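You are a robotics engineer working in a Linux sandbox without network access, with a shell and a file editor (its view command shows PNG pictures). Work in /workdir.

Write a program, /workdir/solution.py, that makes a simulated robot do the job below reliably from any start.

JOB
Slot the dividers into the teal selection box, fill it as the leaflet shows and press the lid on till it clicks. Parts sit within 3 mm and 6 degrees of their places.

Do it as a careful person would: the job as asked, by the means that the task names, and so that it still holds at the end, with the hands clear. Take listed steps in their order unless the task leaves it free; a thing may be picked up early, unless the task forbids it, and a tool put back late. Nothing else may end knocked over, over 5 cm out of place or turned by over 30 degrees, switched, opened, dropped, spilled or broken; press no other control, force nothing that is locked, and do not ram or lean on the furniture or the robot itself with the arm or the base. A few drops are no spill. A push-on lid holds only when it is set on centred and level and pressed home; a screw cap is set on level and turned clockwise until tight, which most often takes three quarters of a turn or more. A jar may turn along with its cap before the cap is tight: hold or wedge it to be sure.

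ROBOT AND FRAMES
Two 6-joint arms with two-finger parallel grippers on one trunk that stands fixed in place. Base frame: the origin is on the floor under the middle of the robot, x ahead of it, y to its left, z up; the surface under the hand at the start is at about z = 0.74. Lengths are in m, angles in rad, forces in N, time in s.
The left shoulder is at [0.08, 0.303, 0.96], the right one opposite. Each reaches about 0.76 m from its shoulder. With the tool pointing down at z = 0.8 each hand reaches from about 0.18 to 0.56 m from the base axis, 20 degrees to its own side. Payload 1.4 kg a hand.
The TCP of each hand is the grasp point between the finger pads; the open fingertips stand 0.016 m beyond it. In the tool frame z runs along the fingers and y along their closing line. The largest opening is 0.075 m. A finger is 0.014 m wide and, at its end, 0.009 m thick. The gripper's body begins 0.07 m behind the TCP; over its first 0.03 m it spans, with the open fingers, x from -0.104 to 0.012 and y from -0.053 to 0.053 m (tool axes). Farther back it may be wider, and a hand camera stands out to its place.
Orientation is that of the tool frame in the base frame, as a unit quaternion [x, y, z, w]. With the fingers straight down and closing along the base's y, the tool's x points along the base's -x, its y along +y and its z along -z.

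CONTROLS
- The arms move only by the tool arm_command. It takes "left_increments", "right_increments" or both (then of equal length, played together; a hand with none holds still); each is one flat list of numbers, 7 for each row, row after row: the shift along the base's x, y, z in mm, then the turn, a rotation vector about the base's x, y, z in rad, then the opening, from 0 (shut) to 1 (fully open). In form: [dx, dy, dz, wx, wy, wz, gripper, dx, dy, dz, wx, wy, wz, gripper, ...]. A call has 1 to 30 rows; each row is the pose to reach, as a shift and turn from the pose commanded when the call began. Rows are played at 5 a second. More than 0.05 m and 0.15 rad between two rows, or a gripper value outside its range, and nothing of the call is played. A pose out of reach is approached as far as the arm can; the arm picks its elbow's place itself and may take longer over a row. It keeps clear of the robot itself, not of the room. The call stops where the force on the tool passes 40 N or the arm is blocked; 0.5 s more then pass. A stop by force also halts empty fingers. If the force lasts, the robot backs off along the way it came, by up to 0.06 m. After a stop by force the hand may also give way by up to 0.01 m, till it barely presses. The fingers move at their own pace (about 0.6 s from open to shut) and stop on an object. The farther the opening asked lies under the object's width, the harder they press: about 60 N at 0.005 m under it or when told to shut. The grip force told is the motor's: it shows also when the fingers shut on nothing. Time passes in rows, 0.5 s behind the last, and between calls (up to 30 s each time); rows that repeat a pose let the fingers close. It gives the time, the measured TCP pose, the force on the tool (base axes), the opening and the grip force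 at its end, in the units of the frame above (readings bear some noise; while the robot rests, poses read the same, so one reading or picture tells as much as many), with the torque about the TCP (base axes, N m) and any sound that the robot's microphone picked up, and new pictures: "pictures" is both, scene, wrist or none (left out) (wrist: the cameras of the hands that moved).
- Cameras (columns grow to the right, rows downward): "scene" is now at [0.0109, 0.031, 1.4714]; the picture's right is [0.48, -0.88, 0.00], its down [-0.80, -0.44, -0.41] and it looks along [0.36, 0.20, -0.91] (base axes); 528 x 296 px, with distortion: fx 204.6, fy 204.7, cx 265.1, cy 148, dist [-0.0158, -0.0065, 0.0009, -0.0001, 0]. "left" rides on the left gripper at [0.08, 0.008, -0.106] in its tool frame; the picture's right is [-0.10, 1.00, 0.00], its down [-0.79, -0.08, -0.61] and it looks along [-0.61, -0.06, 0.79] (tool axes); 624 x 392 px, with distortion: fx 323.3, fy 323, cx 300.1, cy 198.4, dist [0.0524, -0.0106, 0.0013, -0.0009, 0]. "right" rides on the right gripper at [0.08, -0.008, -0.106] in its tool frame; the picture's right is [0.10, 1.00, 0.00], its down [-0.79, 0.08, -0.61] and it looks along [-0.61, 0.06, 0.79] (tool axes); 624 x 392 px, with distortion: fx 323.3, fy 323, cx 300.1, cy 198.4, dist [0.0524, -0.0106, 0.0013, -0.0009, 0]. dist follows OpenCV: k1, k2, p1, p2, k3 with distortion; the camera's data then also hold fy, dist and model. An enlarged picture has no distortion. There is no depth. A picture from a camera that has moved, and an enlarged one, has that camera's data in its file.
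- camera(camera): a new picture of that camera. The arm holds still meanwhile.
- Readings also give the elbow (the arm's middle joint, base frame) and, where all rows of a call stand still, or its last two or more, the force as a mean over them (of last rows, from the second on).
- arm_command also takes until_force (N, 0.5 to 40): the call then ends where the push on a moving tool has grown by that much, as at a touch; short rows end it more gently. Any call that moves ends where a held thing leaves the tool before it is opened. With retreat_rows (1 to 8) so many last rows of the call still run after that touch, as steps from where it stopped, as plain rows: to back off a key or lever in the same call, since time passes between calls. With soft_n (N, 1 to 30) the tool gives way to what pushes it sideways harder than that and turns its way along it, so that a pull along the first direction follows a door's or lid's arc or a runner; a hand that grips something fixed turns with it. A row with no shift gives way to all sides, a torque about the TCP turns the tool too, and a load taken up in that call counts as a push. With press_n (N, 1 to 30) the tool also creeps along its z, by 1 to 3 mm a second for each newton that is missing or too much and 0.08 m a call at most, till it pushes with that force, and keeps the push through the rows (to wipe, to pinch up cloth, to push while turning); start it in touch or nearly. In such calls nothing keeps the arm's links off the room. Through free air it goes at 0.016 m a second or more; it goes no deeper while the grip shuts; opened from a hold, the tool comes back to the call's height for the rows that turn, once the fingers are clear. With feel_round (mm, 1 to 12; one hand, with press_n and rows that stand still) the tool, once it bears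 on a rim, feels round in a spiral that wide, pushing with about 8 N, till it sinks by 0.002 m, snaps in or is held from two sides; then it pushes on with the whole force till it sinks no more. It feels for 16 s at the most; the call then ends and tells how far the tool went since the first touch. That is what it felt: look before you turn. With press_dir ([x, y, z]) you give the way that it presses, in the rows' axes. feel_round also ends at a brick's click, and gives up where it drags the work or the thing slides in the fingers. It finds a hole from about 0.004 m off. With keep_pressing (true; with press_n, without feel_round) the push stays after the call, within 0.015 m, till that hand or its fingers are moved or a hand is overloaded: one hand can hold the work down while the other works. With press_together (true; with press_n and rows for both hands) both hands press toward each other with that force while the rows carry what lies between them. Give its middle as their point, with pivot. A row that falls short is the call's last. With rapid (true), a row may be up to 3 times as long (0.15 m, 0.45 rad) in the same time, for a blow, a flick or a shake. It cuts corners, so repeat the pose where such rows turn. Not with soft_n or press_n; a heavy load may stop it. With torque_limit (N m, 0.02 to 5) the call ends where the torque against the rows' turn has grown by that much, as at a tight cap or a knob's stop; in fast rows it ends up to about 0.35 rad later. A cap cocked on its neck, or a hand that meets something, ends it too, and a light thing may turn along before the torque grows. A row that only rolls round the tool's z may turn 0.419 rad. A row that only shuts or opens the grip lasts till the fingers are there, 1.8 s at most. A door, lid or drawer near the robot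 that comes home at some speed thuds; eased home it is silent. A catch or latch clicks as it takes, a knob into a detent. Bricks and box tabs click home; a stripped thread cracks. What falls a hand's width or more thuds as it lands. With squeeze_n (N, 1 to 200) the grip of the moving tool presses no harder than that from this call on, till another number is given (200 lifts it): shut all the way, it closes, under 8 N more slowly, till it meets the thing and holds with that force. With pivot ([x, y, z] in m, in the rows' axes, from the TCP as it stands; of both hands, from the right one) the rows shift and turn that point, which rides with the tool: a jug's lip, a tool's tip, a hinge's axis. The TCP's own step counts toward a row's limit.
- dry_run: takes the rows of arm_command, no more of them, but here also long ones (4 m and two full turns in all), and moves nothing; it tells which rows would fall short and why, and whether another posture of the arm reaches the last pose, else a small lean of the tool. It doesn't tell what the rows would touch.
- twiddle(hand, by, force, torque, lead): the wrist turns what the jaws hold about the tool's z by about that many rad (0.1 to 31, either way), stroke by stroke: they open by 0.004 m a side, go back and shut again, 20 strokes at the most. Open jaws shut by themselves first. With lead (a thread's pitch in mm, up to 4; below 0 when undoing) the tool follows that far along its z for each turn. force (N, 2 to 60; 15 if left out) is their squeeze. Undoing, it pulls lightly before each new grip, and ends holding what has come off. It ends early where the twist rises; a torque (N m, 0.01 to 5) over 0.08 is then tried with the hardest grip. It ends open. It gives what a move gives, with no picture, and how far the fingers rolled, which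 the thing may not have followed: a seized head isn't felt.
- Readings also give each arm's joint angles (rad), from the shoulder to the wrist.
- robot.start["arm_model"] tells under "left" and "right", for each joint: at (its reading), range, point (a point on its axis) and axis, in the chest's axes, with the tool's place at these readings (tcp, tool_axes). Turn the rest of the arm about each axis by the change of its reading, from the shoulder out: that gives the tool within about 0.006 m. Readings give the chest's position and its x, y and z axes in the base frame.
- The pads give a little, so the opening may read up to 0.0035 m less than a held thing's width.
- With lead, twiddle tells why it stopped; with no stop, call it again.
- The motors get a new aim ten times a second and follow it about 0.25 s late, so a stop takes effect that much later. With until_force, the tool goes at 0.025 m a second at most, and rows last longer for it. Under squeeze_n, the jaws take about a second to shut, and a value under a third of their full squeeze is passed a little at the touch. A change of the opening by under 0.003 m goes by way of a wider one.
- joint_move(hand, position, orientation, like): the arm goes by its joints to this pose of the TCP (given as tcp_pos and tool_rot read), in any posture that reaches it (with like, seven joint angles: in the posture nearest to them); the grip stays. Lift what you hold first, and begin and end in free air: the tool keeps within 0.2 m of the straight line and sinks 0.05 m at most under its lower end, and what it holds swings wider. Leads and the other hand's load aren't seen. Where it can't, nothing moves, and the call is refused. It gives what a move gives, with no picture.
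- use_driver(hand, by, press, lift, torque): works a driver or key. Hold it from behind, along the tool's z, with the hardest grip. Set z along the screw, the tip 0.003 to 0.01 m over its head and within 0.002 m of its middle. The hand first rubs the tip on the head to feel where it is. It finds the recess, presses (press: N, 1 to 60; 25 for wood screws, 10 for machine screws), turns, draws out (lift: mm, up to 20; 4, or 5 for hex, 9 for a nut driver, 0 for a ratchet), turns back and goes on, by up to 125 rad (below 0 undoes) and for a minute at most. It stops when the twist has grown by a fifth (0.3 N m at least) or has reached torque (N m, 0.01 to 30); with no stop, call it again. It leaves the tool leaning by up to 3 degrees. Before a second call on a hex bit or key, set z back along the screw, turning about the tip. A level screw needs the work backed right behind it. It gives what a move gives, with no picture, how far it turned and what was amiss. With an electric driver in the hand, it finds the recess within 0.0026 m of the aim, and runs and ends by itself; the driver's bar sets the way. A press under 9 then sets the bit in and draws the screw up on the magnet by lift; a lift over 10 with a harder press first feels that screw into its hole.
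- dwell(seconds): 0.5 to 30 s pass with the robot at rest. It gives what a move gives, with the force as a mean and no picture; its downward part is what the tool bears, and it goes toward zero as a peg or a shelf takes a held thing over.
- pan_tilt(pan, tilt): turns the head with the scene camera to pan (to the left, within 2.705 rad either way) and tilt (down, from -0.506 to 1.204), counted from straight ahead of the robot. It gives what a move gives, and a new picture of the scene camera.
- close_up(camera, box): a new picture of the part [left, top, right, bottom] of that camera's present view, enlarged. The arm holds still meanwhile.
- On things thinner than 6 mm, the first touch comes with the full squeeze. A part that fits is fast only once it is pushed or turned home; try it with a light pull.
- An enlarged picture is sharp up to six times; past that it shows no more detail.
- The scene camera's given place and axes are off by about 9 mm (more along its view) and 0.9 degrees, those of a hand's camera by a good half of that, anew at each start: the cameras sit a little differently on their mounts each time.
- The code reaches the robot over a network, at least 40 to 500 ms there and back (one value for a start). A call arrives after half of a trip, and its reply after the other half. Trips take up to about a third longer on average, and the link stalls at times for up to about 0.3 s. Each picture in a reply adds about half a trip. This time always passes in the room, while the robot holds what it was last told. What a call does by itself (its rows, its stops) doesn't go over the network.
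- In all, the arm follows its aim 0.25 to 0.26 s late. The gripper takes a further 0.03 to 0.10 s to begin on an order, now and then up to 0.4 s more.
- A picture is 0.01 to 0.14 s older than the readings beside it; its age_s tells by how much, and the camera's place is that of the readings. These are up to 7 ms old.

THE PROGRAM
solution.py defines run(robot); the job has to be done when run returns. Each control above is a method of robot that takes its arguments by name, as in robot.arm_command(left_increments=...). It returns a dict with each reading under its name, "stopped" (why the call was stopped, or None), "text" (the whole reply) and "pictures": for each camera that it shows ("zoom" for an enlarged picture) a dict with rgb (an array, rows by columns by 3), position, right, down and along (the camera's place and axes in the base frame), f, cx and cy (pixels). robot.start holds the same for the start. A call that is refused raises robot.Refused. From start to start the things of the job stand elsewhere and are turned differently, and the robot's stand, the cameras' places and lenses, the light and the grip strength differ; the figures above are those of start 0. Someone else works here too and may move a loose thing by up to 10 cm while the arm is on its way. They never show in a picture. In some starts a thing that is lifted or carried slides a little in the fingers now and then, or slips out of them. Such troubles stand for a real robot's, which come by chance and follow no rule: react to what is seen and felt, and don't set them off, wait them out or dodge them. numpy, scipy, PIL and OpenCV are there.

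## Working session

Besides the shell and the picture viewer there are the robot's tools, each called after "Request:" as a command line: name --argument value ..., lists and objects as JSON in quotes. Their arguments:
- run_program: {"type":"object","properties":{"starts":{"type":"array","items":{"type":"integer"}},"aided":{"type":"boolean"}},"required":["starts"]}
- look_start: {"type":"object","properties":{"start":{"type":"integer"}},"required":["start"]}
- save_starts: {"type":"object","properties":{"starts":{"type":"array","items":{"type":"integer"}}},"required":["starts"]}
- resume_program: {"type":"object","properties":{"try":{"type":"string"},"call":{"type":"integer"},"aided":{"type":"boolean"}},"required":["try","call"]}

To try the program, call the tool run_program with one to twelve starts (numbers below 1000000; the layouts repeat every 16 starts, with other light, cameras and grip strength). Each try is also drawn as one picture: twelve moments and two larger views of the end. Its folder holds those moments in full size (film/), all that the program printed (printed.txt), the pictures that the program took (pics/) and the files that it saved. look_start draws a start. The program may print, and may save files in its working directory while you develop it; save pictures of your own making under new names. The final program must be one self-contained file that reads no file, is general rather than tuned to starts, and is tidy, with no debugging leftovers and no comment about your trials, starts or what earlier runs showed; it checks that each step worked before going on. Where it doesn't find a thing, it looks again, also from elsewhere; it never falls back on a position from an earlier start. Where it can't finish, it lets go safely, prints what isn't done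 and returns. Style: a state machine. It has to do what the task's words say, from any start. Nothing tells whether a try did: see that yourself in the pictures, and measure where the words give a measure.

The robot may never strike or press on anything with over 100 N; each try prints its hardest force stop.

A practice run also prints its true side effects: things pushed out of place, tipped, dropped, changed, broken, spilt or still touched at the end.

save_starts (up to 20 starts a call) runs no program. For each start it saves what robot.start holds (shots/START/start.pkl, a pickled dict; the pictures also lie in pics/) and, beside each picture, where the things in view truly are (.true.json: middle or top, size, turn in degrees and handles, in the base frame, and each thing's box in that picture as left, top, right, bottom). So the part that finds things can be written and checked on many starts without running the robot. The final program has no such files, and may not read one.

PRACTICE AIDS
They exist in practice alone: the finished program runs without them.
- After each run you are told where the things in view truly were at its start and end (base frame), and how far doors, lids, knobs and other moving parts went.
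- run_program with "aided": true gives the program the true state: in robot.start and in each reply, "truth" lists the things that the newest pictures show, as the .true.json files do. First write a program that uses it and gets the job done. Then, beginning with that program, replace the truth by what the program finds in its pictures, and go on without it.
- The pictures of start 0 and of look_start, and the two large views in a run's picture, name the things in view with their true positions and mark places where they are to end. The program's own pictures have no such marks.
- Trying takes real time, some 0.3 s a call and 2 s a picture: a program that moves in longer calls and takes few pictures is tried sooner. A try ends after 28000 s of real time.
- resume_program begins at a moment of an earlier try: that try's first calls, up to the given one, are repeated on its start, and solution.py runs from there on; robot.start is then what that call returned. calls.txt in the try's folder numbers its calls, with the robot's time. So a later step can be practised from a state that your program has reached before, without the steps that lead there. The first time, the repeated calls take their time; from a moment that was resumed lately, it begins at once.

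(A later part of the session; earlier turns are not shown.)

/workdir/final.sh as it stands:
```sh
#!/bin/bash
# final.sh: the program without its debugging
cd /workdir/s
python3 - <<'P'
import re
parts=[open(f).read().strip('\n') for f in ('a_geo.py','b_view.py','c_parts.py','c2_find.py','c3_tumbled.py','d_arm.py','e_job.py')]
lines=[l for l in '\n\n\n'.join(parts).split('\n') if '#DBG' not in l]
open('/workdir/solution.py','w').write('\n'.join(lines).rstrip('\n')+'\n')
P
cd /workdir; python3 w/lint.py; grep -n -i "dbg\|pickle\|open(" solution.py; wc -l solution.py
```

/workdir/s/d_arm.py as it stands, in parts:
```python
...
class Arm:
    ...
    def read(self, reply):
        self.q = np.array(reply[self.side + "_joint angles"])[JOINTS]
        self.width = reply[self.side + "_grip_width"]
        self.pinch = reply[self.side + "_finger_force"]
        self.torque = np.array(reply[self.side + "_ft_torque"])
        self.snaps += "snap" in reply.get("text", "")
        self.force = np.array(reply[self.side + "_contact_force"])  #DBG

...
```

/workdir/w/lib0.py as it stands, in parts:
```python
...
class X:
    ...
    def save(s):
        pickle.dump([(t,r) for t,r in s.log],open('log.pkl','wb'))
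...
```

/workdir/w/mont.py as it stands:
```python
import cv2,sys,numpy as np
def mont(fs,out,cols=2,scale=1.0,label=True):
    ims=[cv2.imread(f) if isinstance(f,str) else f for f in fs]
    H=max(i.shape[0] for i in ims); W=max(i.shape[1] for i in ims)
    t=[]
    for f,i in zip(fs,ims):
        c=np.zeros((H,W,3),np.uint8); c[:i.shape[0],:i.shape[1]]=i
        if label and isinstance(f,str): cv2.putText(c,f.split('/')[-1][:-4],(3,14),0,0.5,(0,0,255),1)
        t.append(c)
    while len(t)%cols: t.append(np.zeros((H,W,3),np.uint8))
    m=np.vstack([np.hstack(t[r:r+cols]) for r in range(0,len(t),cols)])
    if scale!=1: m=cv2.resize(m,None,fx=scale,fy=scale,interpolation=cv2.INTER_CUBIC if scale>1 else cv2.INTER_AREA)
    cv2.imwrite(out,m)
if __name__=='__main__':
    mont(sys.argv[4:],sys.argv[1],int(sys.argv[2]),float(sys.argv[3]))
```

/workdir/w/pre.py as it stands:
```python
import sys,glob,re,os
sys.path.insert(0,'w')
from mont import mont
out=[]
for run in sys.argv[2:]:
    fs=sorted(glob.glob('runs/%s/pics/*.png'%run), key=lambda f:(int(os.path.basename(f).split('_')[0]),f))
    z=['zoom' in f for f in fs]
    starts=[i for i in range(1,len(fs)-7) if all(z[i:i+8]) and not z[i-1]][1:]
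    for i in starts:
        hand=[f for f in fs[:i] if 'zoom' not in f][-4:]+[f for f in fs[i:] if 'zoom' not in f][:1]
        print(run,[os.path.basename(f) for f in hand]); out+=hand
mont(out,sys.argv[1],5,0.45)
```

```bash
cd /workdir && awk '$1>=520' runs/072_start355/dbg.txt | grep -E "== |pressed|lid near|lid trimmed|square lid|RECOVER|PUT|placed|grasp off|  !" | cut -c1-170; python3 - <<'P'
import glob,re
import numpy as np
for d in sorted(glob.glob('runs/0[5-7]*_start*')):
    try: L=open(d+'/dbg.txt').read().split('\n')
    except: continue
    if not re.match(r'runs/0(6[89]|72)',d): continue
    ps=[];cur=None
    for l in L:
        if '-- press_lid' in l: cur=[];ps.append(cur)
        if ' pressed ' in l and cur is not None: cur.append(l.strip().endswith('True'))
    print(d[5:],[(len(p),p[-1] if p else None) for p in ps],end='; ')
P
```

```text
524 placed pistach [52.3 52.3] world [0.1 0.3] -0.2 deg share 1.00
527 placed pistach [52.3 52.3] world [0.4 0.5] -0.1 deg share 1.00
527 placed pistach [-52.3  52.3] world [ 0.3 -0.2] -0.3 deg share 1.00
527 == 13 lid right [ 490.2 -303.8  773.4] yaw 83>90 pitch 0.0
529 square lid -6.7 deg, 164.0
536 grasp off [ 1.6 -0.   0.7  2.7 -8.5  0.5] width 26.0 36.0
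540 square lid -0.5 deg, 101.3
556 lid near [-2.1  2.3 10.5  5.   5.2  0.6]
562 lid trimmed [-0.4  0.9 11.5 -9.3  4.2 -0.2]
564 pressed [-1.1  0.9  1.   0.9 -4.2  4.2] [-2.3 -1.3 25.2] False
565 pressed [-1.3  0.8  0.2  0.2 -3.6  4.3] [-1.4 -0.7 29.7] False
566 pressed [-1.5  0.6  0.2 -1.4 -2.3  3.3] [-0.8 -0.4 30.3] False
567 pressed [-1.1  0.3  0.2 -2.6 -3.8  3.3] [-1.7 -0.6 31.4] False
567 RECOVER 26.0 [331.6 -15.8 809.1]
574 square lid -1.0 deg, 47.5
582 lid near [ 0.2 -0.3 10.8 -8.9 -4.1 -1. ]
582 lid trimmed [ 0.2 -0.3 10.8 -8.9 -4.1 -1. ]
584 pressed [-1.7  0.7 -0.6 -3.3  5.3 -3.1] [-1.3 -1.8 25.1] False
585 pressed [-2.   0.4 -2.8 -3.7  9.5 -5.1] [-3.9 -4.8 30. ] False
586 pressed [-2.6  0.8 -4.7 -0.5 13.4 -5.1] [-2.6 -4.9 30.7] False
587 pressed [-2.2  0.5 -3.6 -2.4 11.1 -5.1] [-1.  -2.9 30.2] False
587 RECOVER 26.3 [331.2 -17.7 806.2]
594 square lid -0.5 deg, 52.2
601 lid near [ 0.1  0.  10.  -4.6 -2.5  0.8]
601 lid trimmed [ 0.1  0.  10.  -4.6 -2.5  0.8]
603 pressed [-2.3 -0.  -0.7 -5.4 -0.6 -4.2] [-1.1  0.2 24.1] False
604 pressed [-2.9  0.1 -1.8 -5.7  2.1 -6.1] [-1.5  0.  30.7] False
605 pressed [-2.5 -0.1 -1.9 -7.1  0.6 -8.1] [-1.6 -0.2 30.7] False
606 pressed [-2.7 -0.3 -1.8 -8.6  1.9 -8. ] [-1.4  0.4 30.1] False
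606 RECOVER 26.0 [332.2 -18.5 808.3]
610 PUT BACK
625 square lid -5.7 deg, 618.1
625 == 13 lid right [ 489.3 -306.7  773.1] yaw 84>90 pitch 0.0
627 square lid -6.7 deg, 157.0
635 grasp off [  1.8  -0.   -1.5  10.8 -13.9  -0.2] width 26.0 35.7
639 square lid 0.5 deg, 58.7
643 lid near [-0.9  0.8  9.2  3.5  2.4 -1.6]
644 lid trimmed [ 0.2  0.2  9.7  1.2 -3.4  0. ]
646   ! None ['heard: snap']
646 pressed [  0.4  -1.4  -4.4 -15.    8.4  -7.9] [-1.9 -1.7 23.2] True
652 placed lid [0. 0.] world [ 0.6 -0. ] 0.0 deg share 0.81
655 placed lid [0. 0.] world [-0.3 -0.1] -0.0 deg share 1.00
068_start208 [(1, True)]; 068_start216 [(1, True)]; 068_start224 [(1, True)]; 068_start232 [(1, True)]; 068_start240 [(0, None), (1, True)]; 068_start256 [(1, True)]; 068_start258 [(1, True)]; 068_start263 [(1, True)]; 068_start272 [(1, True)]; 068_start288 [(1, True)]; 069_start296 [(1, True)]; 069_start297 [(1, True)]; 069_start298 [(1, False), (1, True)]; 069_start299 [(1, True)]; 069_start320 [(1, True)]; 069_start321 [(1, True)]; 069_start322 [(1, True)]; 069_start323 [(1, True)]; 069_start332 [(1, True)]; 069_start333 [(1, True)]; 069_start334 [(1, True)]; 069_start335 [(1, True)]; 072_start352 [(2, True)]; 072_start353 [(1, True)]; 072_start354 [(1, True)]; 072_start355 [(4, False), (4, False), (4, False), (1, True)]; 072_start356 [(1, True)]; 072_start357 [(1, True)]; 072_start358 [(1, True)]; 072_start359 [(1, True)]; 072_start360 [(1, True)]; 072_start361 [(1, True)]; 
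```

```bash
cd /workdir && python3 - <<'P'
import sys,glob,os
sys.path.insert(0,'w')
from mont import mont
fs=sorted(glob.glob('runs/072_start355/pics/*right.png'), key=lambda f:(int(os.path.basename(f).split('_')[0]),f))
print([os.path.basename(f) for f in fs[-34:]])
P
grep -n camera runs/072_start355/calls.txt | tail -32 | tr '\n' ';'; awk '$1>=536' runs/072_start355/dbg.txt | grep -E " box r|square lid" | cut -c1-120; grep "scene box" runs/072_start355/dbg.txt;  awk '$1>=470 && $1<536' runs/072_start355/dbg.txt | grep -E "box" | cut -c1-120
```

```text
['205_right.png', '207_right.png', '213_right.png', '580_right.png', '582_right.png', '585_right.png', '589_right.png', '591_right.png', '593_right.png', '597_right.png', '603_right.png', '606_right.png', '608_right.png', '620_right.png', '624_right.png', '626_right.png', '628_right.png', '633_right.png', '635_right.png', '641_right.png', '645_right.png', '647_right.png', '649_right.png', '652_right.png', '654_right.png', '661_right.png', '681_right.png', '683_right.png', '687_right.png', '691_right.png', '693_right.png', '696_right.png', '698_right.png', '707_right.png']
524:524 922.0 s camera;529:529 933.8 s camera;531:531 937.8 s camera;534:534 942.5 s camera;538:538 949.5 s camera;540:540 955.0 s camera;542:542 959.4 s camera;546:546 964.5 s camera;551:551 970.9 s camera;554:554 974.5 s camera;556:556 976.9 s camera;568:568 1001.7 s camera;572:572 1006.8 s camera;574:574 1009.2 s camera;576:576 1014.6 s camera;580:580 1019.6 s camera;582:582 1022.4 s camera;588:588 1038.0 s camera;592:592 1043.0 s camera;594:594 1045.3 s camera;596:596 1051.3 s camera;599:599 1054.8 s camera;601:601 1057.8 s camera;607:607 1073.5 s camera;627:627 1107.6 s camera;629:629 1111.4 s camera;633:633 1117.7 s camera;637:637 1124.6 s camera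;639:639 1129.9 s camera;641:641 1134.3 s camera;643:643 1136.8 s camera;652:652 1151.8 s camera;540 square lid -0.5 deg, 101.3
542 box right [-0.7 -0.7  0.9 -0.1  1.2  2.9] share 0.93 n 70 s 1.7
546 box right [-0.4 -1.1 -0.3 -1.4  1.9  1. ] share 0.97 n 72 s 1.4
551 box right [ 1.1 -0.8 -0.2  0.9 -0.6 -0.1] share 0.97 n 72 s 2.2
554 box right [ 0.4 -0.4 -0.1  1.1 -0.   0.5] share 0.95 n 69 s 1.1
556 box right [ 0.6 -0.6 -0.6  0.6  0.2  0.2] share 0.92 n 67 s 2.1
574 square lid -1.0 deg, 47.5
576 box right [-0.1  0.8  0.3  2.2 -0.6  6.5] share 0.99 n 73 s 1.8
580 box right [-0.3 -0.2  0.6  0.2  0.2  2.8] share 0.97 n 72 s 1.8
582 box right [-0.2 -0.3 -0.2 -0.1  0.7  3.8] share 0.96 n 71 s 1.1
594 square lid -0.5 deg, 52.2
596 box right [ 0.6 -0.  -0.1 -0.1 -1.1  3.7] share 0.99 n 73 s 1.4
599 box right [ 0.1 -0.1  0.7  0.4 -0.2  0.1] share 0.97 n 71 s 1.7
601 box right [ 0.2 -0.3 -0.2  0.2  0.1  2.8] share 0.92 n 66 s 1.0
625 square lid -5.7 deg, 618.1
627 square lid -6.7 deg, 157.0
639 square lid 0.5 deg, 58.7
641 box right [ 0.2 -0.2  0.9  0.5 -1.   3.7] share 0.99 n 73 s 1.3
643 box right [-0.1 -0.1 -0.7  0.   0.8  3.2] share 0.93 n 69 s 1.6
652 box right [ 1.3 -0.3 -0.1  0.8 -1.2  0.1] share 0.92 n 72 s 1.4
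6 scene box [ 3.4  0.   0.7  6.4  3.6 -6.3] share 0.86
475 box left [-0.5 -0.1 -0.8  3.3  0.1 -5.7] share 0.98 n 80 s 1.5
477 box left [ 0.1 -0.3 -0.  -0.1 -0.4 -2.7] share 0.95 n 39 s 0.7
484 box left [ 1.4 -0.9  1.1 -3.7 -3.5  2.8] share 1.00 n 43 s 3.3
489 box left [ 0.6  0.4 -0.1 -1.   0.1  3.3] share 0.96 n 43 s 1.5
494 box left [ 0.2  0.  -0.1 -0.9  0.6  6. ] share 1.00 n 91 s 1.4
497 head box [-0.9 -0.7  0.4 -0.6  1.   1.2] share 0.96
500 box left [-0.9  0.3  0.2  1.9  2.5  3. ] share 1.00 n 91 s 1.3
513 box left [ 2.   1.2 -0.2  0.8 -1.7  5. ] share 1.00 n 88 s 3.4
524 box left [-0.7 -0.4  0.2  0.   0.6  0.2] share 1.00 n 88 s 1.0
527 head box [-0.7 -0.7  0.4 -0.6  0.8  2.3] share 0.95
```

```bash
cd /workdir && python3 - <<'P'
import sys,glob,os
sys.path.insert(0,'w')
from mont import mont
mont(['runs/072_start355/pics/%d_right.png'%i for i in (608,635,654,698)],'w/m1.png',2,1.15)
P
```

```text
(no output)
```

View /workdir/w/m1.png

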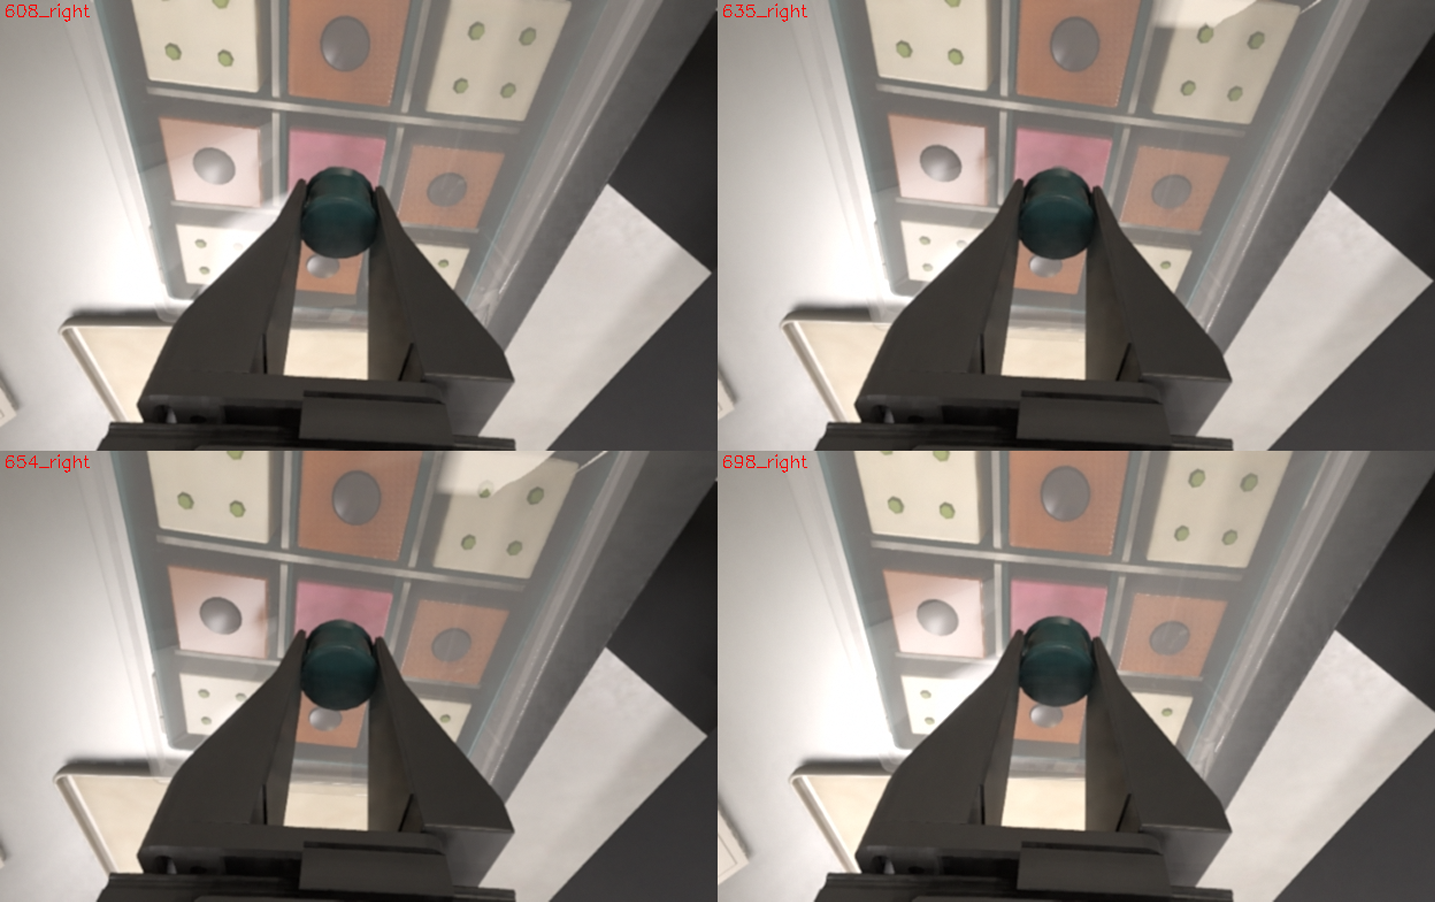

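```bash
cd /workdir && ./final.sh && cp solution.py final_073.py && rm -rf s_bak_073 && cp -r s s_bak_073 && grep -c -i "dbg" solution.py
```

```text
undefined set()
attrs {'self.layers', 'kind.foods', 'self.dot_radius', 'kind.dots', 'self.STEP', 'self.dots', 'kind.leeway', 'self.foods', 'plan.STEP', 'kind.layers', 'kind.dot_radius', 'self.__dict__'}
unused {'_'}
2165 solution.py
0
```

Request:
run_program --starts '[362,363,364,365,366,367,368,369,370,371,372,373]'

```text
start 362: the program ran to its end; ended at 823 s after 578 calls; force stops 0; side effects: none; picture: runs/073_start362/film.png
truly, at the start (base frame, m): cream divider middle [0.29, -0.237, 0.759], turned -94.0 degrees; cream divider middle [0.323, -0.239, 0.759], turned -94.0 degrees; cream divider middle [0.356, -0.241, 0.759], turned -94.0 degrees; cream divider middle [0.389, -0.244, 0.759], turned -94.0 degrees; raspberry brownie middle [0.391, 0.245, 0.759], turned -73.0 degrees; toffee brownie middle [0.322, 0.392, 0.759], turned -74.0 degrees; toffee brownie middle [0.394, 0.418, 0.759], turned -69.0 degrees; toffee brownie middle [0.483, 0.446, 0.759], turned 51.0 degrees; toffee brownie middle [0.497, 0.372, 0.759], turned -58.0 degrees; pistachio blondie middle [0.346, 0.325, 0.759], turned -74.0 degrees; pistachio blondie middle [0.418, 0.351, 0.759], turned -69.0 degrees; pistachio blondie middle [0.442, 0.284, 0.759], turned -72.0 degrees; pistachio blondie middle [0.513, 0.309, 0.759], turned -67.0 degrees; clear lid middle [0.515, -0.195, 0.756], turned -89.0 degrees; teal selection box middle [0.39, 0.035, 0.765], turned -90.0 degrees; pink tip cover middle [0.346, 0.56, 0.761], turned -90.0 degrees
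truly, at the end (base frame, m): cream divider middle [0.365, 0.034, 0.761], turned -90.0 degrees; cream divider middle [0.418, 0.034, 0.761], turned -90.0 degrees; cream divider middle [0.391, 0.008, 0.761], turned 180.0 degrees; cream divider middle [0.391, 0.061, 0.761], turned 180.0 degrees; raspberry brownie middle [0.391, 0.034, 0.765], turned -90.0 degrees; toffee brownie middle [0.391, -0.017, 0.765], turned -90.0 degrees; toffee brownie middle [0.443, 0.034, 0.765], turned -90.0 degrees; toffee brownie middle [0.391, 0.087, 0.765], turned 0.0 degrees; toffee brownie middle [0.338, 0.034, 0.765], turned 0.0 degrees; pistachio blondie middle [0.338, -0.017, 0.765], turned -90.0 degrees; pistachio blondie middle [0.337, 0.086, 0.765], turned -90.0 degrees; pistachio blondie middle [0.442, -0.019, 0.765], turned -90.0 degrees; pistachio blondie middle [0.443, 0.085, 0.765], turned -91.0 degrees; clear lid middle [0.391, 0.034, 0.793], turned -90.0 degrees; pink tip cover middle [0.346, 0.56, 0.761], turned -90.0 degrees; orange tip cover middle [0.409, 0.56, 0.761], turned -90.0 degrees
The box is filled and its lid is on.

start 363: the program ran to its end; ended at 961 s after 580 calls; force stops 0; side effects: none; picture: runs/073_start363/film.png
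truly, at the start (base frame, m): cream divider middle [0.293, -0.303, 0.759], turned -77.0 degrees; cream divider middle [0.325, -0.296, 0.759], turned -77.0 degrees; cream divider middle [0.358, -0.288, 0.759], turned -77.0 degrees; cream divider middle [0.39, -0.281, 0.759], turned -77.0 degrees; raspberry brownie middle [0.39, 0.164, 0.759], turned -85.0 degrees; toffee brownie middle [0.386, 0.306, 0.759], turned -92.0 degrees; toffee brownie middle [0.449, 0.298, 0.759], turned -20.0 degrees; toffee brownie middle [0.537, 0.324, 0.759], turned -151.0 degrees; toffee brownie middle [0.522, 0.237, 0.759], turned 169.0 degrees; pistachio blondie middle [0.388, 0.235, 0.759], turned -92.0 degrees; pistachio blondie middle [0.464, 0.237, 0.759], turned -87.0 degrees; pistachio blondie middle [0.475, 0.159, 0.759], turned -92.0 degrees; pistachio blondie middle [0.542, 0.169, 0.759], turned -85.0 degrees; clear lid middle [0.518, -0.321, 0.756], turned -89.0 degrees; brownie tray middle [0.464, 0.237, 0.745], turned -88.0 degrees; teal selection box middle [0.39, -0.065, 0.765], turned -90.0 degrees
truly, at the end (base frame, m): cream divider middle [0.364, -0.064, 0.761], turned -90.0 degrees; cream divider middle [0.417, -0.064, 0.761], turned -90.0 degrees; cream divider middle [0.39, -0.09, 0.761], turned 0.0 degrees; cream divider middle [0.39, -0.037, 0.761], turned 0.0 degrees; raspberry brownie middle [0.39, -0.064, 0.765], turned -90.0 degrees; toffee brownie middle [0.39, -0.115, 0.765], turned -90.0 degrees; toffee brownie middle [0.339, -0.063, 0.765], turned 0.0 degrees; toffee brownie middle [0.391, -0.013, 0.765], turned 90.0 degrees; toffee brownie middle [0.442, -0.064, 0.765], turned -180.0 degrees; pistachio blondie middle [0.338, -0.116, 0.765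], turned -90.0 degrees; pistachio blondie middle [0.442, -0.012, 0.765], turned -90.0 degrees; pistachio blondie middle [0.443, -0.116, 0.765], turned -90.0 degrees; pistachio blondie middle [0.338, -0.012, 0.765], turned -180.0 degrees; clear lid middle [0.39, -0.064, 0.793], turned -90.0 degrees; pink tip cover middle [0.346, 0.46, 0.761], turned -90.0 degrees; white screw ring middle [0.346, 0.52, 0.753], turned -90.0 degrees
The box is filled and its lid is on.

start 364: the program ran to its end; ended at 733 s after 492 calls; force stops 0; side effects: none; picture: runs/073_start364/film.png
truly, at the start (base frame, m): 
truly, at the end (base frame, m): cream divider middle [0.312, -0.014, 0.761], turned -90.0 degrees; cream divider middle [0.365, -0.014, 0.761], turned -90.0 degrees; cream divider middle [0.339, -0.04, 0.761], turned -180.0 degrees; cream divider middle [0.339, 0.013, 0.761], turned 0.0 degrees; raspberry brownie middle [0.34, -0.015, 0.765], turned 90.0 degrees; toffee brownie middle [0.339, -0.066, 0.765], turned -90.0 degrees; toffee brownie middle [0.286, -0.014, 0.765], turned -90.0 degrees; toffee brownie middle [0.338, 0.039, 0.765], turned -90.0 degrees; toffee brownie middle [0.391, -0.015, 0.765], turned -90.0 degrees; pistachio blondie middle [0.287, -0.066, 0.765], turned -91.0 degrees; pistachio blondie middle [0.391, 0.037, 0.765], turned -90.0 degrees; pistachio blondie middle [0.392, -0.067, 0.765], turned -90.0 degrees; pistachio blondie middle [0.286, 0.036, 0.765], turned -180.0 degrees; clear lid middle [0.339, -0.014, 0.793], turned -90.0 degrees; pink tip cover middle [0.296, 0.51, 0.761], turned -90.0 degrees; orange tip cover middle [0.359, 0.51, 0.761], turned -90.0 degrees
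The box is filled and its lid is on.

start 365: the program ran to its end; ended at 974 s after 580 calls; force stops 0; side effects: none; picture: runs/073_start365/film.png
truly, at the start (base frame, m): 
truly, at the end (base frame, m): 
The box is filled and its lid is on.

start 366: the program ran to its end; ended at 836 s after 520 calls; force stops 0; side effects: none; picture: runs/073_start366/film.png
truly, at the start (base frame, m): 
truly, at the end (base frame, m): cream divider middle [0.364, -0.115, 0.761], turned -90.0 degrees; cream divider middle [0.417, -0.114, 0.761], turned -90.0 degrees; cream divider middle [0.39, -0.141, 0.761], turned -180.0 degrees; cream divider middle [0.39, -0.088, 0.761], turned -180.0 degrees; raspberry brownie middle [0.39, -0.114, 0.765], turned -90.0 degrees; toffee brownie middle [0.337, -0.116, 0.765], turned -180.0 degrees; toffee brownie middle [0.389, -0.167, 0.765], turned -90.0 degrees; toffee brownie middle [0.442, -0.115, 0.765], turned -180.0 degrees; toffee brownie middle [0.391, -0.063, 0.765], turned -180.0 degrees; pistachio blondie middle [0.442, -0.168, 0.765], turned -90.0 degrees; pistachio blondie middle [0.337, -0.063, 0.765], turned -90.0 degrees; pistachio blondie middle [0.339, -0.166, 0.765], turned -89.0 degrees; pistachio blondie middle [0.443, -0.063, 0.765], turned -90.0 degrees; clear lid middle [0.39, -0.115, 0.793], turned 90.0 degrees; pink tip cover middle [0.346, 0.41, 0.761], turned -90.0 degrees; white screw ring middle [0.346, 0.47, 0.753], turned -90.0 degrees
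The box is filled and its lid is on.

start 367: the program ran to its end; ended at 828 s after 504 calls; force stops 0; side effects: none; picture: runs/073_start367/film.png
truly, at the start (base frame, m): 
truly, at the end (base frame, m): cream divider middle [0.417, 0.085, 0.761], turned -90.0 degrees; cream divider middle [0.364, 0.086, 0.761], turned -90.0 degrees; cream divider middle [0.391, 0.112, 0.761], turned 0.0 degrees; cream divider middle [0.391, 0.059, 0.761], turned 180.0 degrees; raspberry brownie middle [0.391, 0.087, 0.765], turned -90.0 degrees; toffee brownie middle [0.39, 0.033, 0.765], turned -90.0 degrees; toffee brownie middle [0.442, 0.086, 0.765], turned -90.0 degrees; toffee brownie middle [0.39, 0.138, 0.765], turned -90.0 degrees; toffee brownie middle [0.339, 0.085, 0.765], turned -90.0 degrees; pistachio blondie middle [0.339, 0.033, 0.765], turned -90.0 degrees; pistachio blondie middle [0.443, 0.139, 0.765], turned -90.0 degrees; pistachio blondie middle [0.443, 0.033, 0.765], turned -91.0 degrees; pistachio blondie middle [0.339, 0.138, 0.765], turned -90.0 degrees; clear lid middle [0.391, 0.086, 0.793], turned 180.0 degrees; pink tip cover middle [0.346, 0.61, 0.761], turned -90.0 degrees; orange tip cover middle [0.409, 0.61, 0.761], turned -90.0 degrees
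The box is filled and its lid is on.

start 368: the program ran to its end; ended at 974 s after 669 calls; force stops 0; side effects: none; picture: runs/073_start368/film.png
truly, at the start (base frame, m): 
truly, at the end (base frame, m): cream divider middle [0.265, 0.084, 0.761], turned -90.0 degrees; cream divider middle [0.318, 0.084, 0.761], turned -90.0 degrees; cream divider middle [0.291, 0.058, 0.761], turned 180.0 degrees; cream divider middle [0.291, 0.111, 0.761], turned 180.0 degrees; raspberry brownie middle [0.289, 0.085, 0.765], turned 0.0 degrees; toffee brownie middle [0.29, 0.135, 0.765], turned 180.0 degrees; toffee brownie middle [0.342, 0.085, 0.765], turned -89.0 degrees; toffee brownie middle [0.24, 0.084, 0.765], turned -90.0 degrees; toffee brownie middle [0.29, 0.033, 0.765], turned -90.0 degrees; pistachio blondie middle [0.238, 0.033, 0.765], turned -90.0 degrees; pistachio blondie middle [0.238, 0.137, 0.765], turned -90.0 degrees; pistachio blondie middle [0.343, 0.137, 0.765], turned -90.0 degrees; pistachio blondie middle [0.344, 0.031, 0.765], turned -90.0 degrees; clear lid middle [0.291, 0.084, 0.793], turned 0.0 degrees; orange tip cover middle [0.309, 0.61, 0.761], turned -90.0 degrees; brownie tray middle [0.375, 0.34, 0.745], turned -108.0 degrees
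The box is filled and its lid is on.

start 369: the program ran to its end; ended at 823 s after 566 calls; force stops 0; side effects: none; picture: runs/073_start369/film.png
truly, at the start (base frame, m): cream divider middle [0.285, -0.28, 0.759], turned -89.0 degrees; cream divider middle [0.318, -0.279, 0.759], turned -89.0 degrees; cream divider middle [0.351, -0.279, 0.759], turned -89.0 degrees; cream divider middle [0.384, -0.278, 0.759], turned -89.0 degrees; raspberry brownie middle [0.369, 0.183, 0.759], turned -102.0 degrees; toffee brownie middle [0.407, 0.32, 0.759], turned -109.0 degrees; toffee brownie middle [0.474, 0.29, 0.759], turned -138.0 degrees; toffee brownie middle [0.553, 0.28, 0.759], turned -107.0 degrees; toffee brownie middle [0.535, 0.212, 0.759], turned -102.0 degrees; pistachio blondie middle [0.388, 0.252, 0.759], turned -109.0 degrees; pistachio blondie middle [0.461, 0.232, 0.759], turned -104.0 degrees; pistachio blondie middle [0.443, 0.163, 0.759], turned -107.0 degrees; pistachio blondie middle [0.516, 0.143, 0.759], turned -102.0 degrees; clear lid middle [0.52, -0.245, 0.756], turned -165.0 degrees; brownie tray middle [0.461, 0.232, 0.745], turned -105.0 degrees; teal selection box middle [0.39, -0.015, 0.765], turned -90.0 degrees
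truly, at the end (base frame, m): cream divider middle [0.364, -0.014, 0.761], turned -90.0 degrees; cream divider middle [0.417, -0.014, 0.761], turned -90.0 degrees; cream divider middle [0.39, -0.041, 0.761], turned 0.0 degrees; cream divider middle [0.39, 0.012, 0.761], turned 0.0 degrees; raspberry brownie middle [0.39, -0.015, 0.765], turned -90.0 degrees; toffee brownie middle [0.339, -0.014, 0.765], turned -90.0 degrees; toffee brownie middle [0.39, -0.067, 0.765], turned 180.0 degrees; toffee brownie middle [0.39, 0.036, 0.765], turned -90.0 degrees; toffee brownie middle [0.441, -0.014, 0.765], turned -90.0 degrees; pistachio blondie middle [0.337, 0.038, 0.765], turned -90.0 degrees; pistachio blondie middle [0.441, 0.037, 0.765], turned -90.0 degrees; pistachio blondie middle [0.337, -0.066, 0.765], turned -90.0 degrees; pistachio blondie middle [0.442, -0.067, 0.765], turned -90.0 degrees; clear lid middle [0.39, -0.014, 0.793], turned -180.0 degrees; pink tip cover middle [0.346, 0.51, 0.761], turned -90.0 degrees; orange tip cover middle [0.409, 0.51, 0.761], turned -90.0 degrees
The box is filled and its lid is on.

start 370: the program ran to its end; ended at 887 s after 554 calls; force stops 0; side effects: none; picture: runs/073_start370/film.png
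truly, at the start (base frame, m): cream divider middle [0.233, -0.203, 0.759], turned -77.0 degrees; cream divider middle [0.266, -0.195, 0.759], turned -77.0 degrees; cream divider middle [0.298, -0.188, 0.759], turned -77.0 degrees; cream divider middle [0.33, -0.18, 0.759], turned -77.0 degrees; raspberry brownie middle [0.301, 0.283, 0.759], turned 165.0 degrees; toffee brownie middle [0.344, 0.434, 0.759], turned -114.0 degrees; toffee brownie middle [0.415, 0.408, 0.759], turned -109.0 degrees; toffee brownie middle [0.487, 0.381, 0.759], turned -112.0 degrees; toffee brownie middle [0.462, 0.315, 0.759], turned -107.0 degrees; pistachio blondie middle [0.307, 0.356, 0.759], turned -74.0 degrees; pistachio blondie middle [0.396, 0.353, 0.759], turned 171.0 degrees; pistachio blondie middle [0.366, 0.274, 0.759], turned -112.0 degrees; pistachio blondie middle [0.438, 0.248, 0.759], turned -107.0 degrees; clear lid middle [0.463, -0.215, 0.756], turned 5.0 degrees; teal selection box middle [0.34, 0.035, 0.765], turned -90.0 degrees; brownie tray middle [0.391, 0.341, 0.745], turned -110.0 degrees
truly, at the end (base frame, m): cream divider middle [0.312, 0.035, 0.761], turned 90.0 degrees; cream divider middle [0.366, 0.035, 0.761], turned -90.0 degrees; cream divider middle [0.339, 0.008, 0.761], turned 0.0 degrees; cream divider middle [0.339, 0.062, 0.761], turned 0.0 degrees; raspberry brownie middle [0.338, 0.035, 0.765], turned -180.0 degrees; toffee brownie middle [0.287, 0.035, 0.765], turned -89.0 degrees; toffee brownie middle [0.34, 0.088, 0.765], turned 90.0 degrees; toffee brownie middle [0.391, 0.035, 0.765], turned -90.0 degrees; toffee brownie middle [0.338, -0.018, 0.765], turned -90.0 degrees; pistachio blondie middle [0.286, 0.088, 0.765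], turned -90.0 degrees; pistachio blondie middle [0.392, 0.087, 0.765], turned 180.0 degrees; pistachio blondie middle [0.287, -0.017, 0.765], turned -90.0 degrees; pistachio blondie middle [0.391, -0.016, 0.765], turned -90.0 degrees; clear lid middle [0.339, 0.035, 0.793], turned 0.0 degrees; pink tip cover middle [0.296, 0.56, 0.761], turned -90.0 degrees; orange tip cover middle [0.359, 0.56, 0.761], turned -90.0 degrees
The box is filled and its lid is on.

start 371: the program ran to its end; ended at 729 s after 484 calls; force stops 0; side effects: none; picture: runs/073_start371/film.png
truly, at the start (base frame, m): 
truly, at the end (base frame, m): cream divider middle [0.313, -0.014, 0.761], turned -90.0 degrees; cream divider middle [0.366, -0.014, 0.761], turned -90.0 degrees; cream divider middle [0.339, -0.04, 0.761], turned 0.0 degrees; cream divider middle [0.339, 0.012, 0.761], turned 0.0 degrees; raspberry brownie middle [0.34, -0.015, 0.765], turned 90.0 degrees; toffee brownie middle [0.34, -0.066, 0.765], turned -90.0 degrees; toffee brownie middle [0.287, -0.015, 0.765], turned 180.0 degrees; toffee brownie middle [0.391, -0.016, 0.765], turned -90.0 degrees; toffee brownie middle [0.34, 0.039, 0.765], turned 0.0 degrees; pistachio blondie middle [0.392, -0.066, 0.765], turned -90.0 degrees; pistachio blondie middle [0.287, -0.067, 0.765], turned -90.0 degrees; pistachio blondie middle [0.392, 0.038, 0.765], turned -180.0 degrees; pistachio blondie middle [0.287, 0.036, 0.765], turned 0.0 degrees; clear lid middle [0.34, -0.014, 0.793], turned -90.0 degrees; pink tip cover middle [0.296, 0.51, 0.761], turned -90.0 degrees; orange tip cover middle [0.359, 0.51, 0.761], turned -90.0 degrees
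The box is filled and its lid is on.

start 372: the program ran to its end; ended at 699 s after 477 calls; force stops 0; side effects: none; picture: runs/073_start372/film.png
truly, at the start (base frame, m): cream divider middle [0.302, -0.12, 0.759], turned -96.0 degrees; cream divider middle [0.334, -0.124, 0.759], turned -96.0 degrees; cream divider middle [0.367, -0.127, 0.759], turned -96.0 degrees; cream divider middle [0.4, -0.13, 0.759], turned -96.0 degrees; raspberry brownie middle [0.385, 0.324, 0.759], turned 85.0 degrees; toffee brownie middle [0.34, 0.46, 0.759], turned 152.0 degrees; toffee brownie middle [0.421, 0.482, 0.759], turned -84.0 degrees; toffee brownie middle [0.507, 0.471, 0.759], turned -86.0 degrees; toffee brownie middle [0.515, 0.4, 0.759], turned -81.0 degrees; pistachio blondie middle [0.363, 0.385, 0.759], turned -88.0 degrees; pistachio blondie middle [0.442, 0.419, 0.759], turned -22.0 degrees; pistachio blondie middle [0.446, 0.322, 0.759], turned -86.0 degrees; pistachio blondie middle [0.522, 0.33, 0.759], turned -81.0 degrees; clear lid middle [0.551, -0.167, 0.756], turned -96.0 degrees; teal selection box middle [0.39, 0.085, 0.765], turned -90.0 degrees; pink tip cover middle [0.346, 0.61, 0.761], turned -90.0 degrees
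truly, at the end (base frame, m): cream divider middle [0.416, 0.086, 0.761], turned -90.0 degrees; cream divider middle [0.363, 0.086, 0.761], turned -90.0 degrees; cream divider middle [0.389, 0.113, 0.761], turned 180.0 degrees; cream divider middle [0.39, 0.06, 0.761], turned -180.0 degrees; raspberry brownie middle [0.389, 0.087, 0.765], turned 90.0 degrees; toffee brownie middle [0.337, 0.087, 0.765], turned -180.0 degrees; toffee brownie middle [0.442, 0.087, 0.765], turned -90.0 degrees; toffee brownie middle [0.39, 0.139, 0.765], turned -90.0 degrees; toffee brownie middle [0.389, 0.035, 0.765], turned -90.0 degrees; pistachio blondie middle [0.337, 0.034, 0.765], turned -90.0 degrees; pistachio blondie middle [0.337, 0.138, 0.765], turned 0.0 degrees; pistachio blondie middle [0.442, 0.034, 0.765], turned -90.0 degrees; pistachio blondie middle [0.442, 0.138, 0.765], turned -90.0 degrees; clear lid middle [0.39, 0.086, 0.793], turned 0.0 degrees; pink tip cover middle [0.346, 0.61, 0.761], turned -90.0 degrees; brownie tray middle [0.439, 0.393, 0.745], turned -84.0 degrees
The box is filled and its lid is on.

start 373: the program ran to its end; ended at 1034 s after 586 calls; force stops 0; side effects: none; picture: runs/073_start373/film.png
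truly, at the start (base frame, m): cream divider middle [0.289, -0.148, 0.759], turned -91.0 degrees; cream divider middle [0.322, -0.149, 0.759], turned -91.0 degrees; cream divider middle [0.355, -0.149, 0.759], turned -91.0 degrees; cream divider middle [0.388, -0.15, 0.759], turned -91.0 degrees; raspberry brownie middle [0.339, 0.28, 0.759], turned -81.0 degrees; toffee brownie middle [0.324, 0.422, 0.759], turned -88.0 degrees; toffee brownie middle [0.399, 0.43, 0.759], turned -83.0 degrees; toffee brownie middle [0.475, 0.438, 0.759], turned -86.0 degrees; toffee brownie middle [0.482, 0.367, 0.759], turned -81.0 degrees; pistachio blondie middle [0.345, 0.351, 0.759], turned 169.0 degrees; pistachio blondie middle [0.407, 0.359, 0.759], turned -83.0 degrees; pistachio blondie middle [0.414, 0.288, 0.759], turned -86.0 degrees; pistachio blondie middle [0.49, 0.296, 0.759], turned -81.0 degrees; clear lid middle [0.537, -0.149, 0.756], turned -159.0 degrees; teal selection box middle [0.39, 0.085, 0.765], turned -90.0 degrees; divider rack middle [0.338, -0.149, 0.748], turned -91.0 degrees
truly, at the end (base frame, m): cream divider middle [0.418, 0.086, 0.761], turned -90.0 degrees; cream divider middle [0.365, 0.086, 0.761], turned -90.0 degrees; cream divider middle [0.391, 0.06, 0.761], turned -180.0 degrees; cream divider middle [0.392, 0.112, 0.761], turned -180.0 degrees; raspberry brownie middle [0.392, 0.086, 0.765], turned -90.0 degrees; toffee brownie middle [0.443, 0.087, 0.765], turned -90.0 degrees; toffee brownie middle [0.339, 0.087, 0.765], turned -90.0 degrees; toffee brownie middle [0.392, 0.137, 0.765], turned -90.0 degrees; toffee brownie middle [0.391, 0.034, 0.765], turned -90.0 degrees; pistachio blondie middle [0.339, 0.138, 0.765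], turned -180.0 degrees; pistachio blondie middle [0.443, 0.138, 0.765], turned -90.0 degrees; pistachio blondie middle [0.442, 0.034, 0.765], turned -89.0 degrees; pistachio blondie middle [0.339, 0.035, 0.765], turned -90.0 degrees; clear lid middle [0.391, 0.086, 0.793], turned -90.0 degrees; pink tip cover middle [0.346, 0.61, 0.761], turned -90.0 degrees; brownie tray middle [0.407, 0.362, 0.745], turned -84.0 degrees
The box is filled and its lid is on.
```

```bash
cd /workdir; cmp solution.py final_073.py && echo same; for r in runs/073_start*; do echo $r $(grep -c close_up $r/calls.txt); done; ls runs/073_start365 runs/073_start365/pics | tail -40; cat runs/073_start365/printed.txt | tail
```

```text
same
runs/073_start362 15
runs/073_start363 16
runs/073_start364 15
runs/073_start365 15
runs/073_start366 15
runs/073_start367 15
runs/073_start368 16
runs/073_start369 24
runs/073_start370 24
runs/073_start371 15
runs/073_start372 15
runs/073_start373 32
570_left.json
570_left.png
573_left.json
573_left.png
575_left.json
575_left.png
578_left.json
578_left.png
582_left.json
582_left.png
584_left.json
584_left.png
587_left.json
587_left.png
589_left.json
589_left.png
594_left.json
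594_left.png
597_zoom.json
597_zoom.png
599_right.json
599_right.png
602_right.json
602_right.png
606_right.json
606_right.png
610_right.json
610_right.png
612_right.json
612_right.png
614_right.json
614_right.png
619_right.json
619_right.png
621_right.json
621_right.png
629_right.json
629_right.png
633_zoom.json
633_zoom.png
The box is filled and its lid is on.
```

View /workdir/runs/073_start365/film.png

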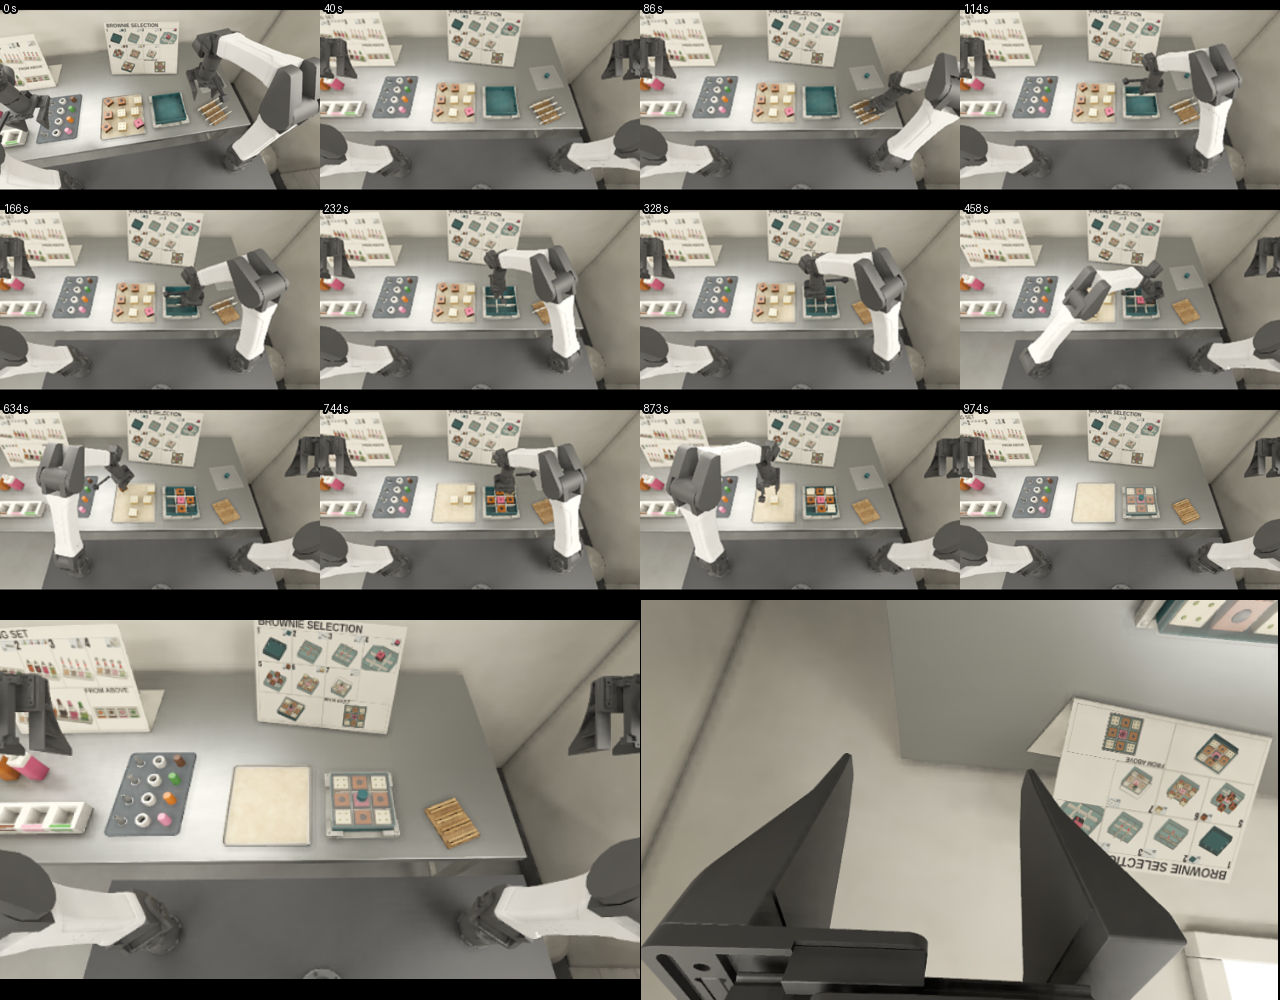

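```bash
cd /workdir; python3 w/pre.py w/m1.png $(cd runs; ls -d 073_start*); python3 - <<'E'
import glob,os
from PIL import Image, ImageDraw
ims=[]
for r in sorted(glob.glob('runs/073_start*')):
    z=sorted(glob.glob(r+'/pics/*_zoom.png'),key=lambda p:int(os.path.basename(p).split('_')[0]))
    n=[int(os.path.basename(p).split('_')[0]) for p in z]
    hand=[p for p in glob.glob(r+'/pics/*.png') if ('left' in os.path.basename(p) or 'right' in os.path.basename(p)) and n[-2]<int(os.path.basename(p).split('_')[0])<n[-1]]
    print(r,len(hand),open(r+'/printed.txt').read().strip().splitlines())
    im=Image.open(z[-1]).convert('RGB'); w,h=im.size
    s=400/max(w,h); im=im.resize((int(w*s),int(h*s)))
    ImageDraw.Draw(im).text((4,4),r[-3:],fill=(255,0,0))
    ims.append(im)
H=max(i.size[1] for i in ims)
M=Image.new('RGB',(1600,3*H))
for k,i in enumerate(ims): M.paste(i,((k%4)*400,(k//4)*H))
M.save('w/m2.png')
E
```

```text
073_start369 ['536_left.png', '549_left.png', '555_right.png', '557_right.png', '572_right.png']
073_start370 ['351_left.png', '353_left.png', '356_left.png', '360_left.png', '377_left.png']
073_start373 ['273_left.png', '279_left.png', '281_left.png', '286_left.png', '299_left.png']
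073_start373 ['580_right.png', '582_right.png', '590_right.png', '592_right.png', '610_right.png']
runs/073_start362 9 ['The box is filled and its lid is on.']
runs/073_start363 9 ['The box is filled and its lid is on.']
runs/073_start364 9 ['The box is filled and its lid is on.']
runs/073_start365 9 ['The box is filled and its lid is on.']
runs/073_start366 16 ['The box is filled and its lid is on.']
runs/073_start367 10 ['The box is filled and its lid is on.']
runs/073_start368 10 ['The box is filled and its lid is on.']
runs/073_start369 11 ['The box is filled and its lid is on.']
runs/073_start370 10 ['The box is filled and its lid is on.']
runs/073_start371 9 ['The box is filled and its lid is on.']
runs/073_start372 9 ['The box is filled and its lid is on.']
runs/073_start373 9 ['The box is filled and its lid is on.']
```

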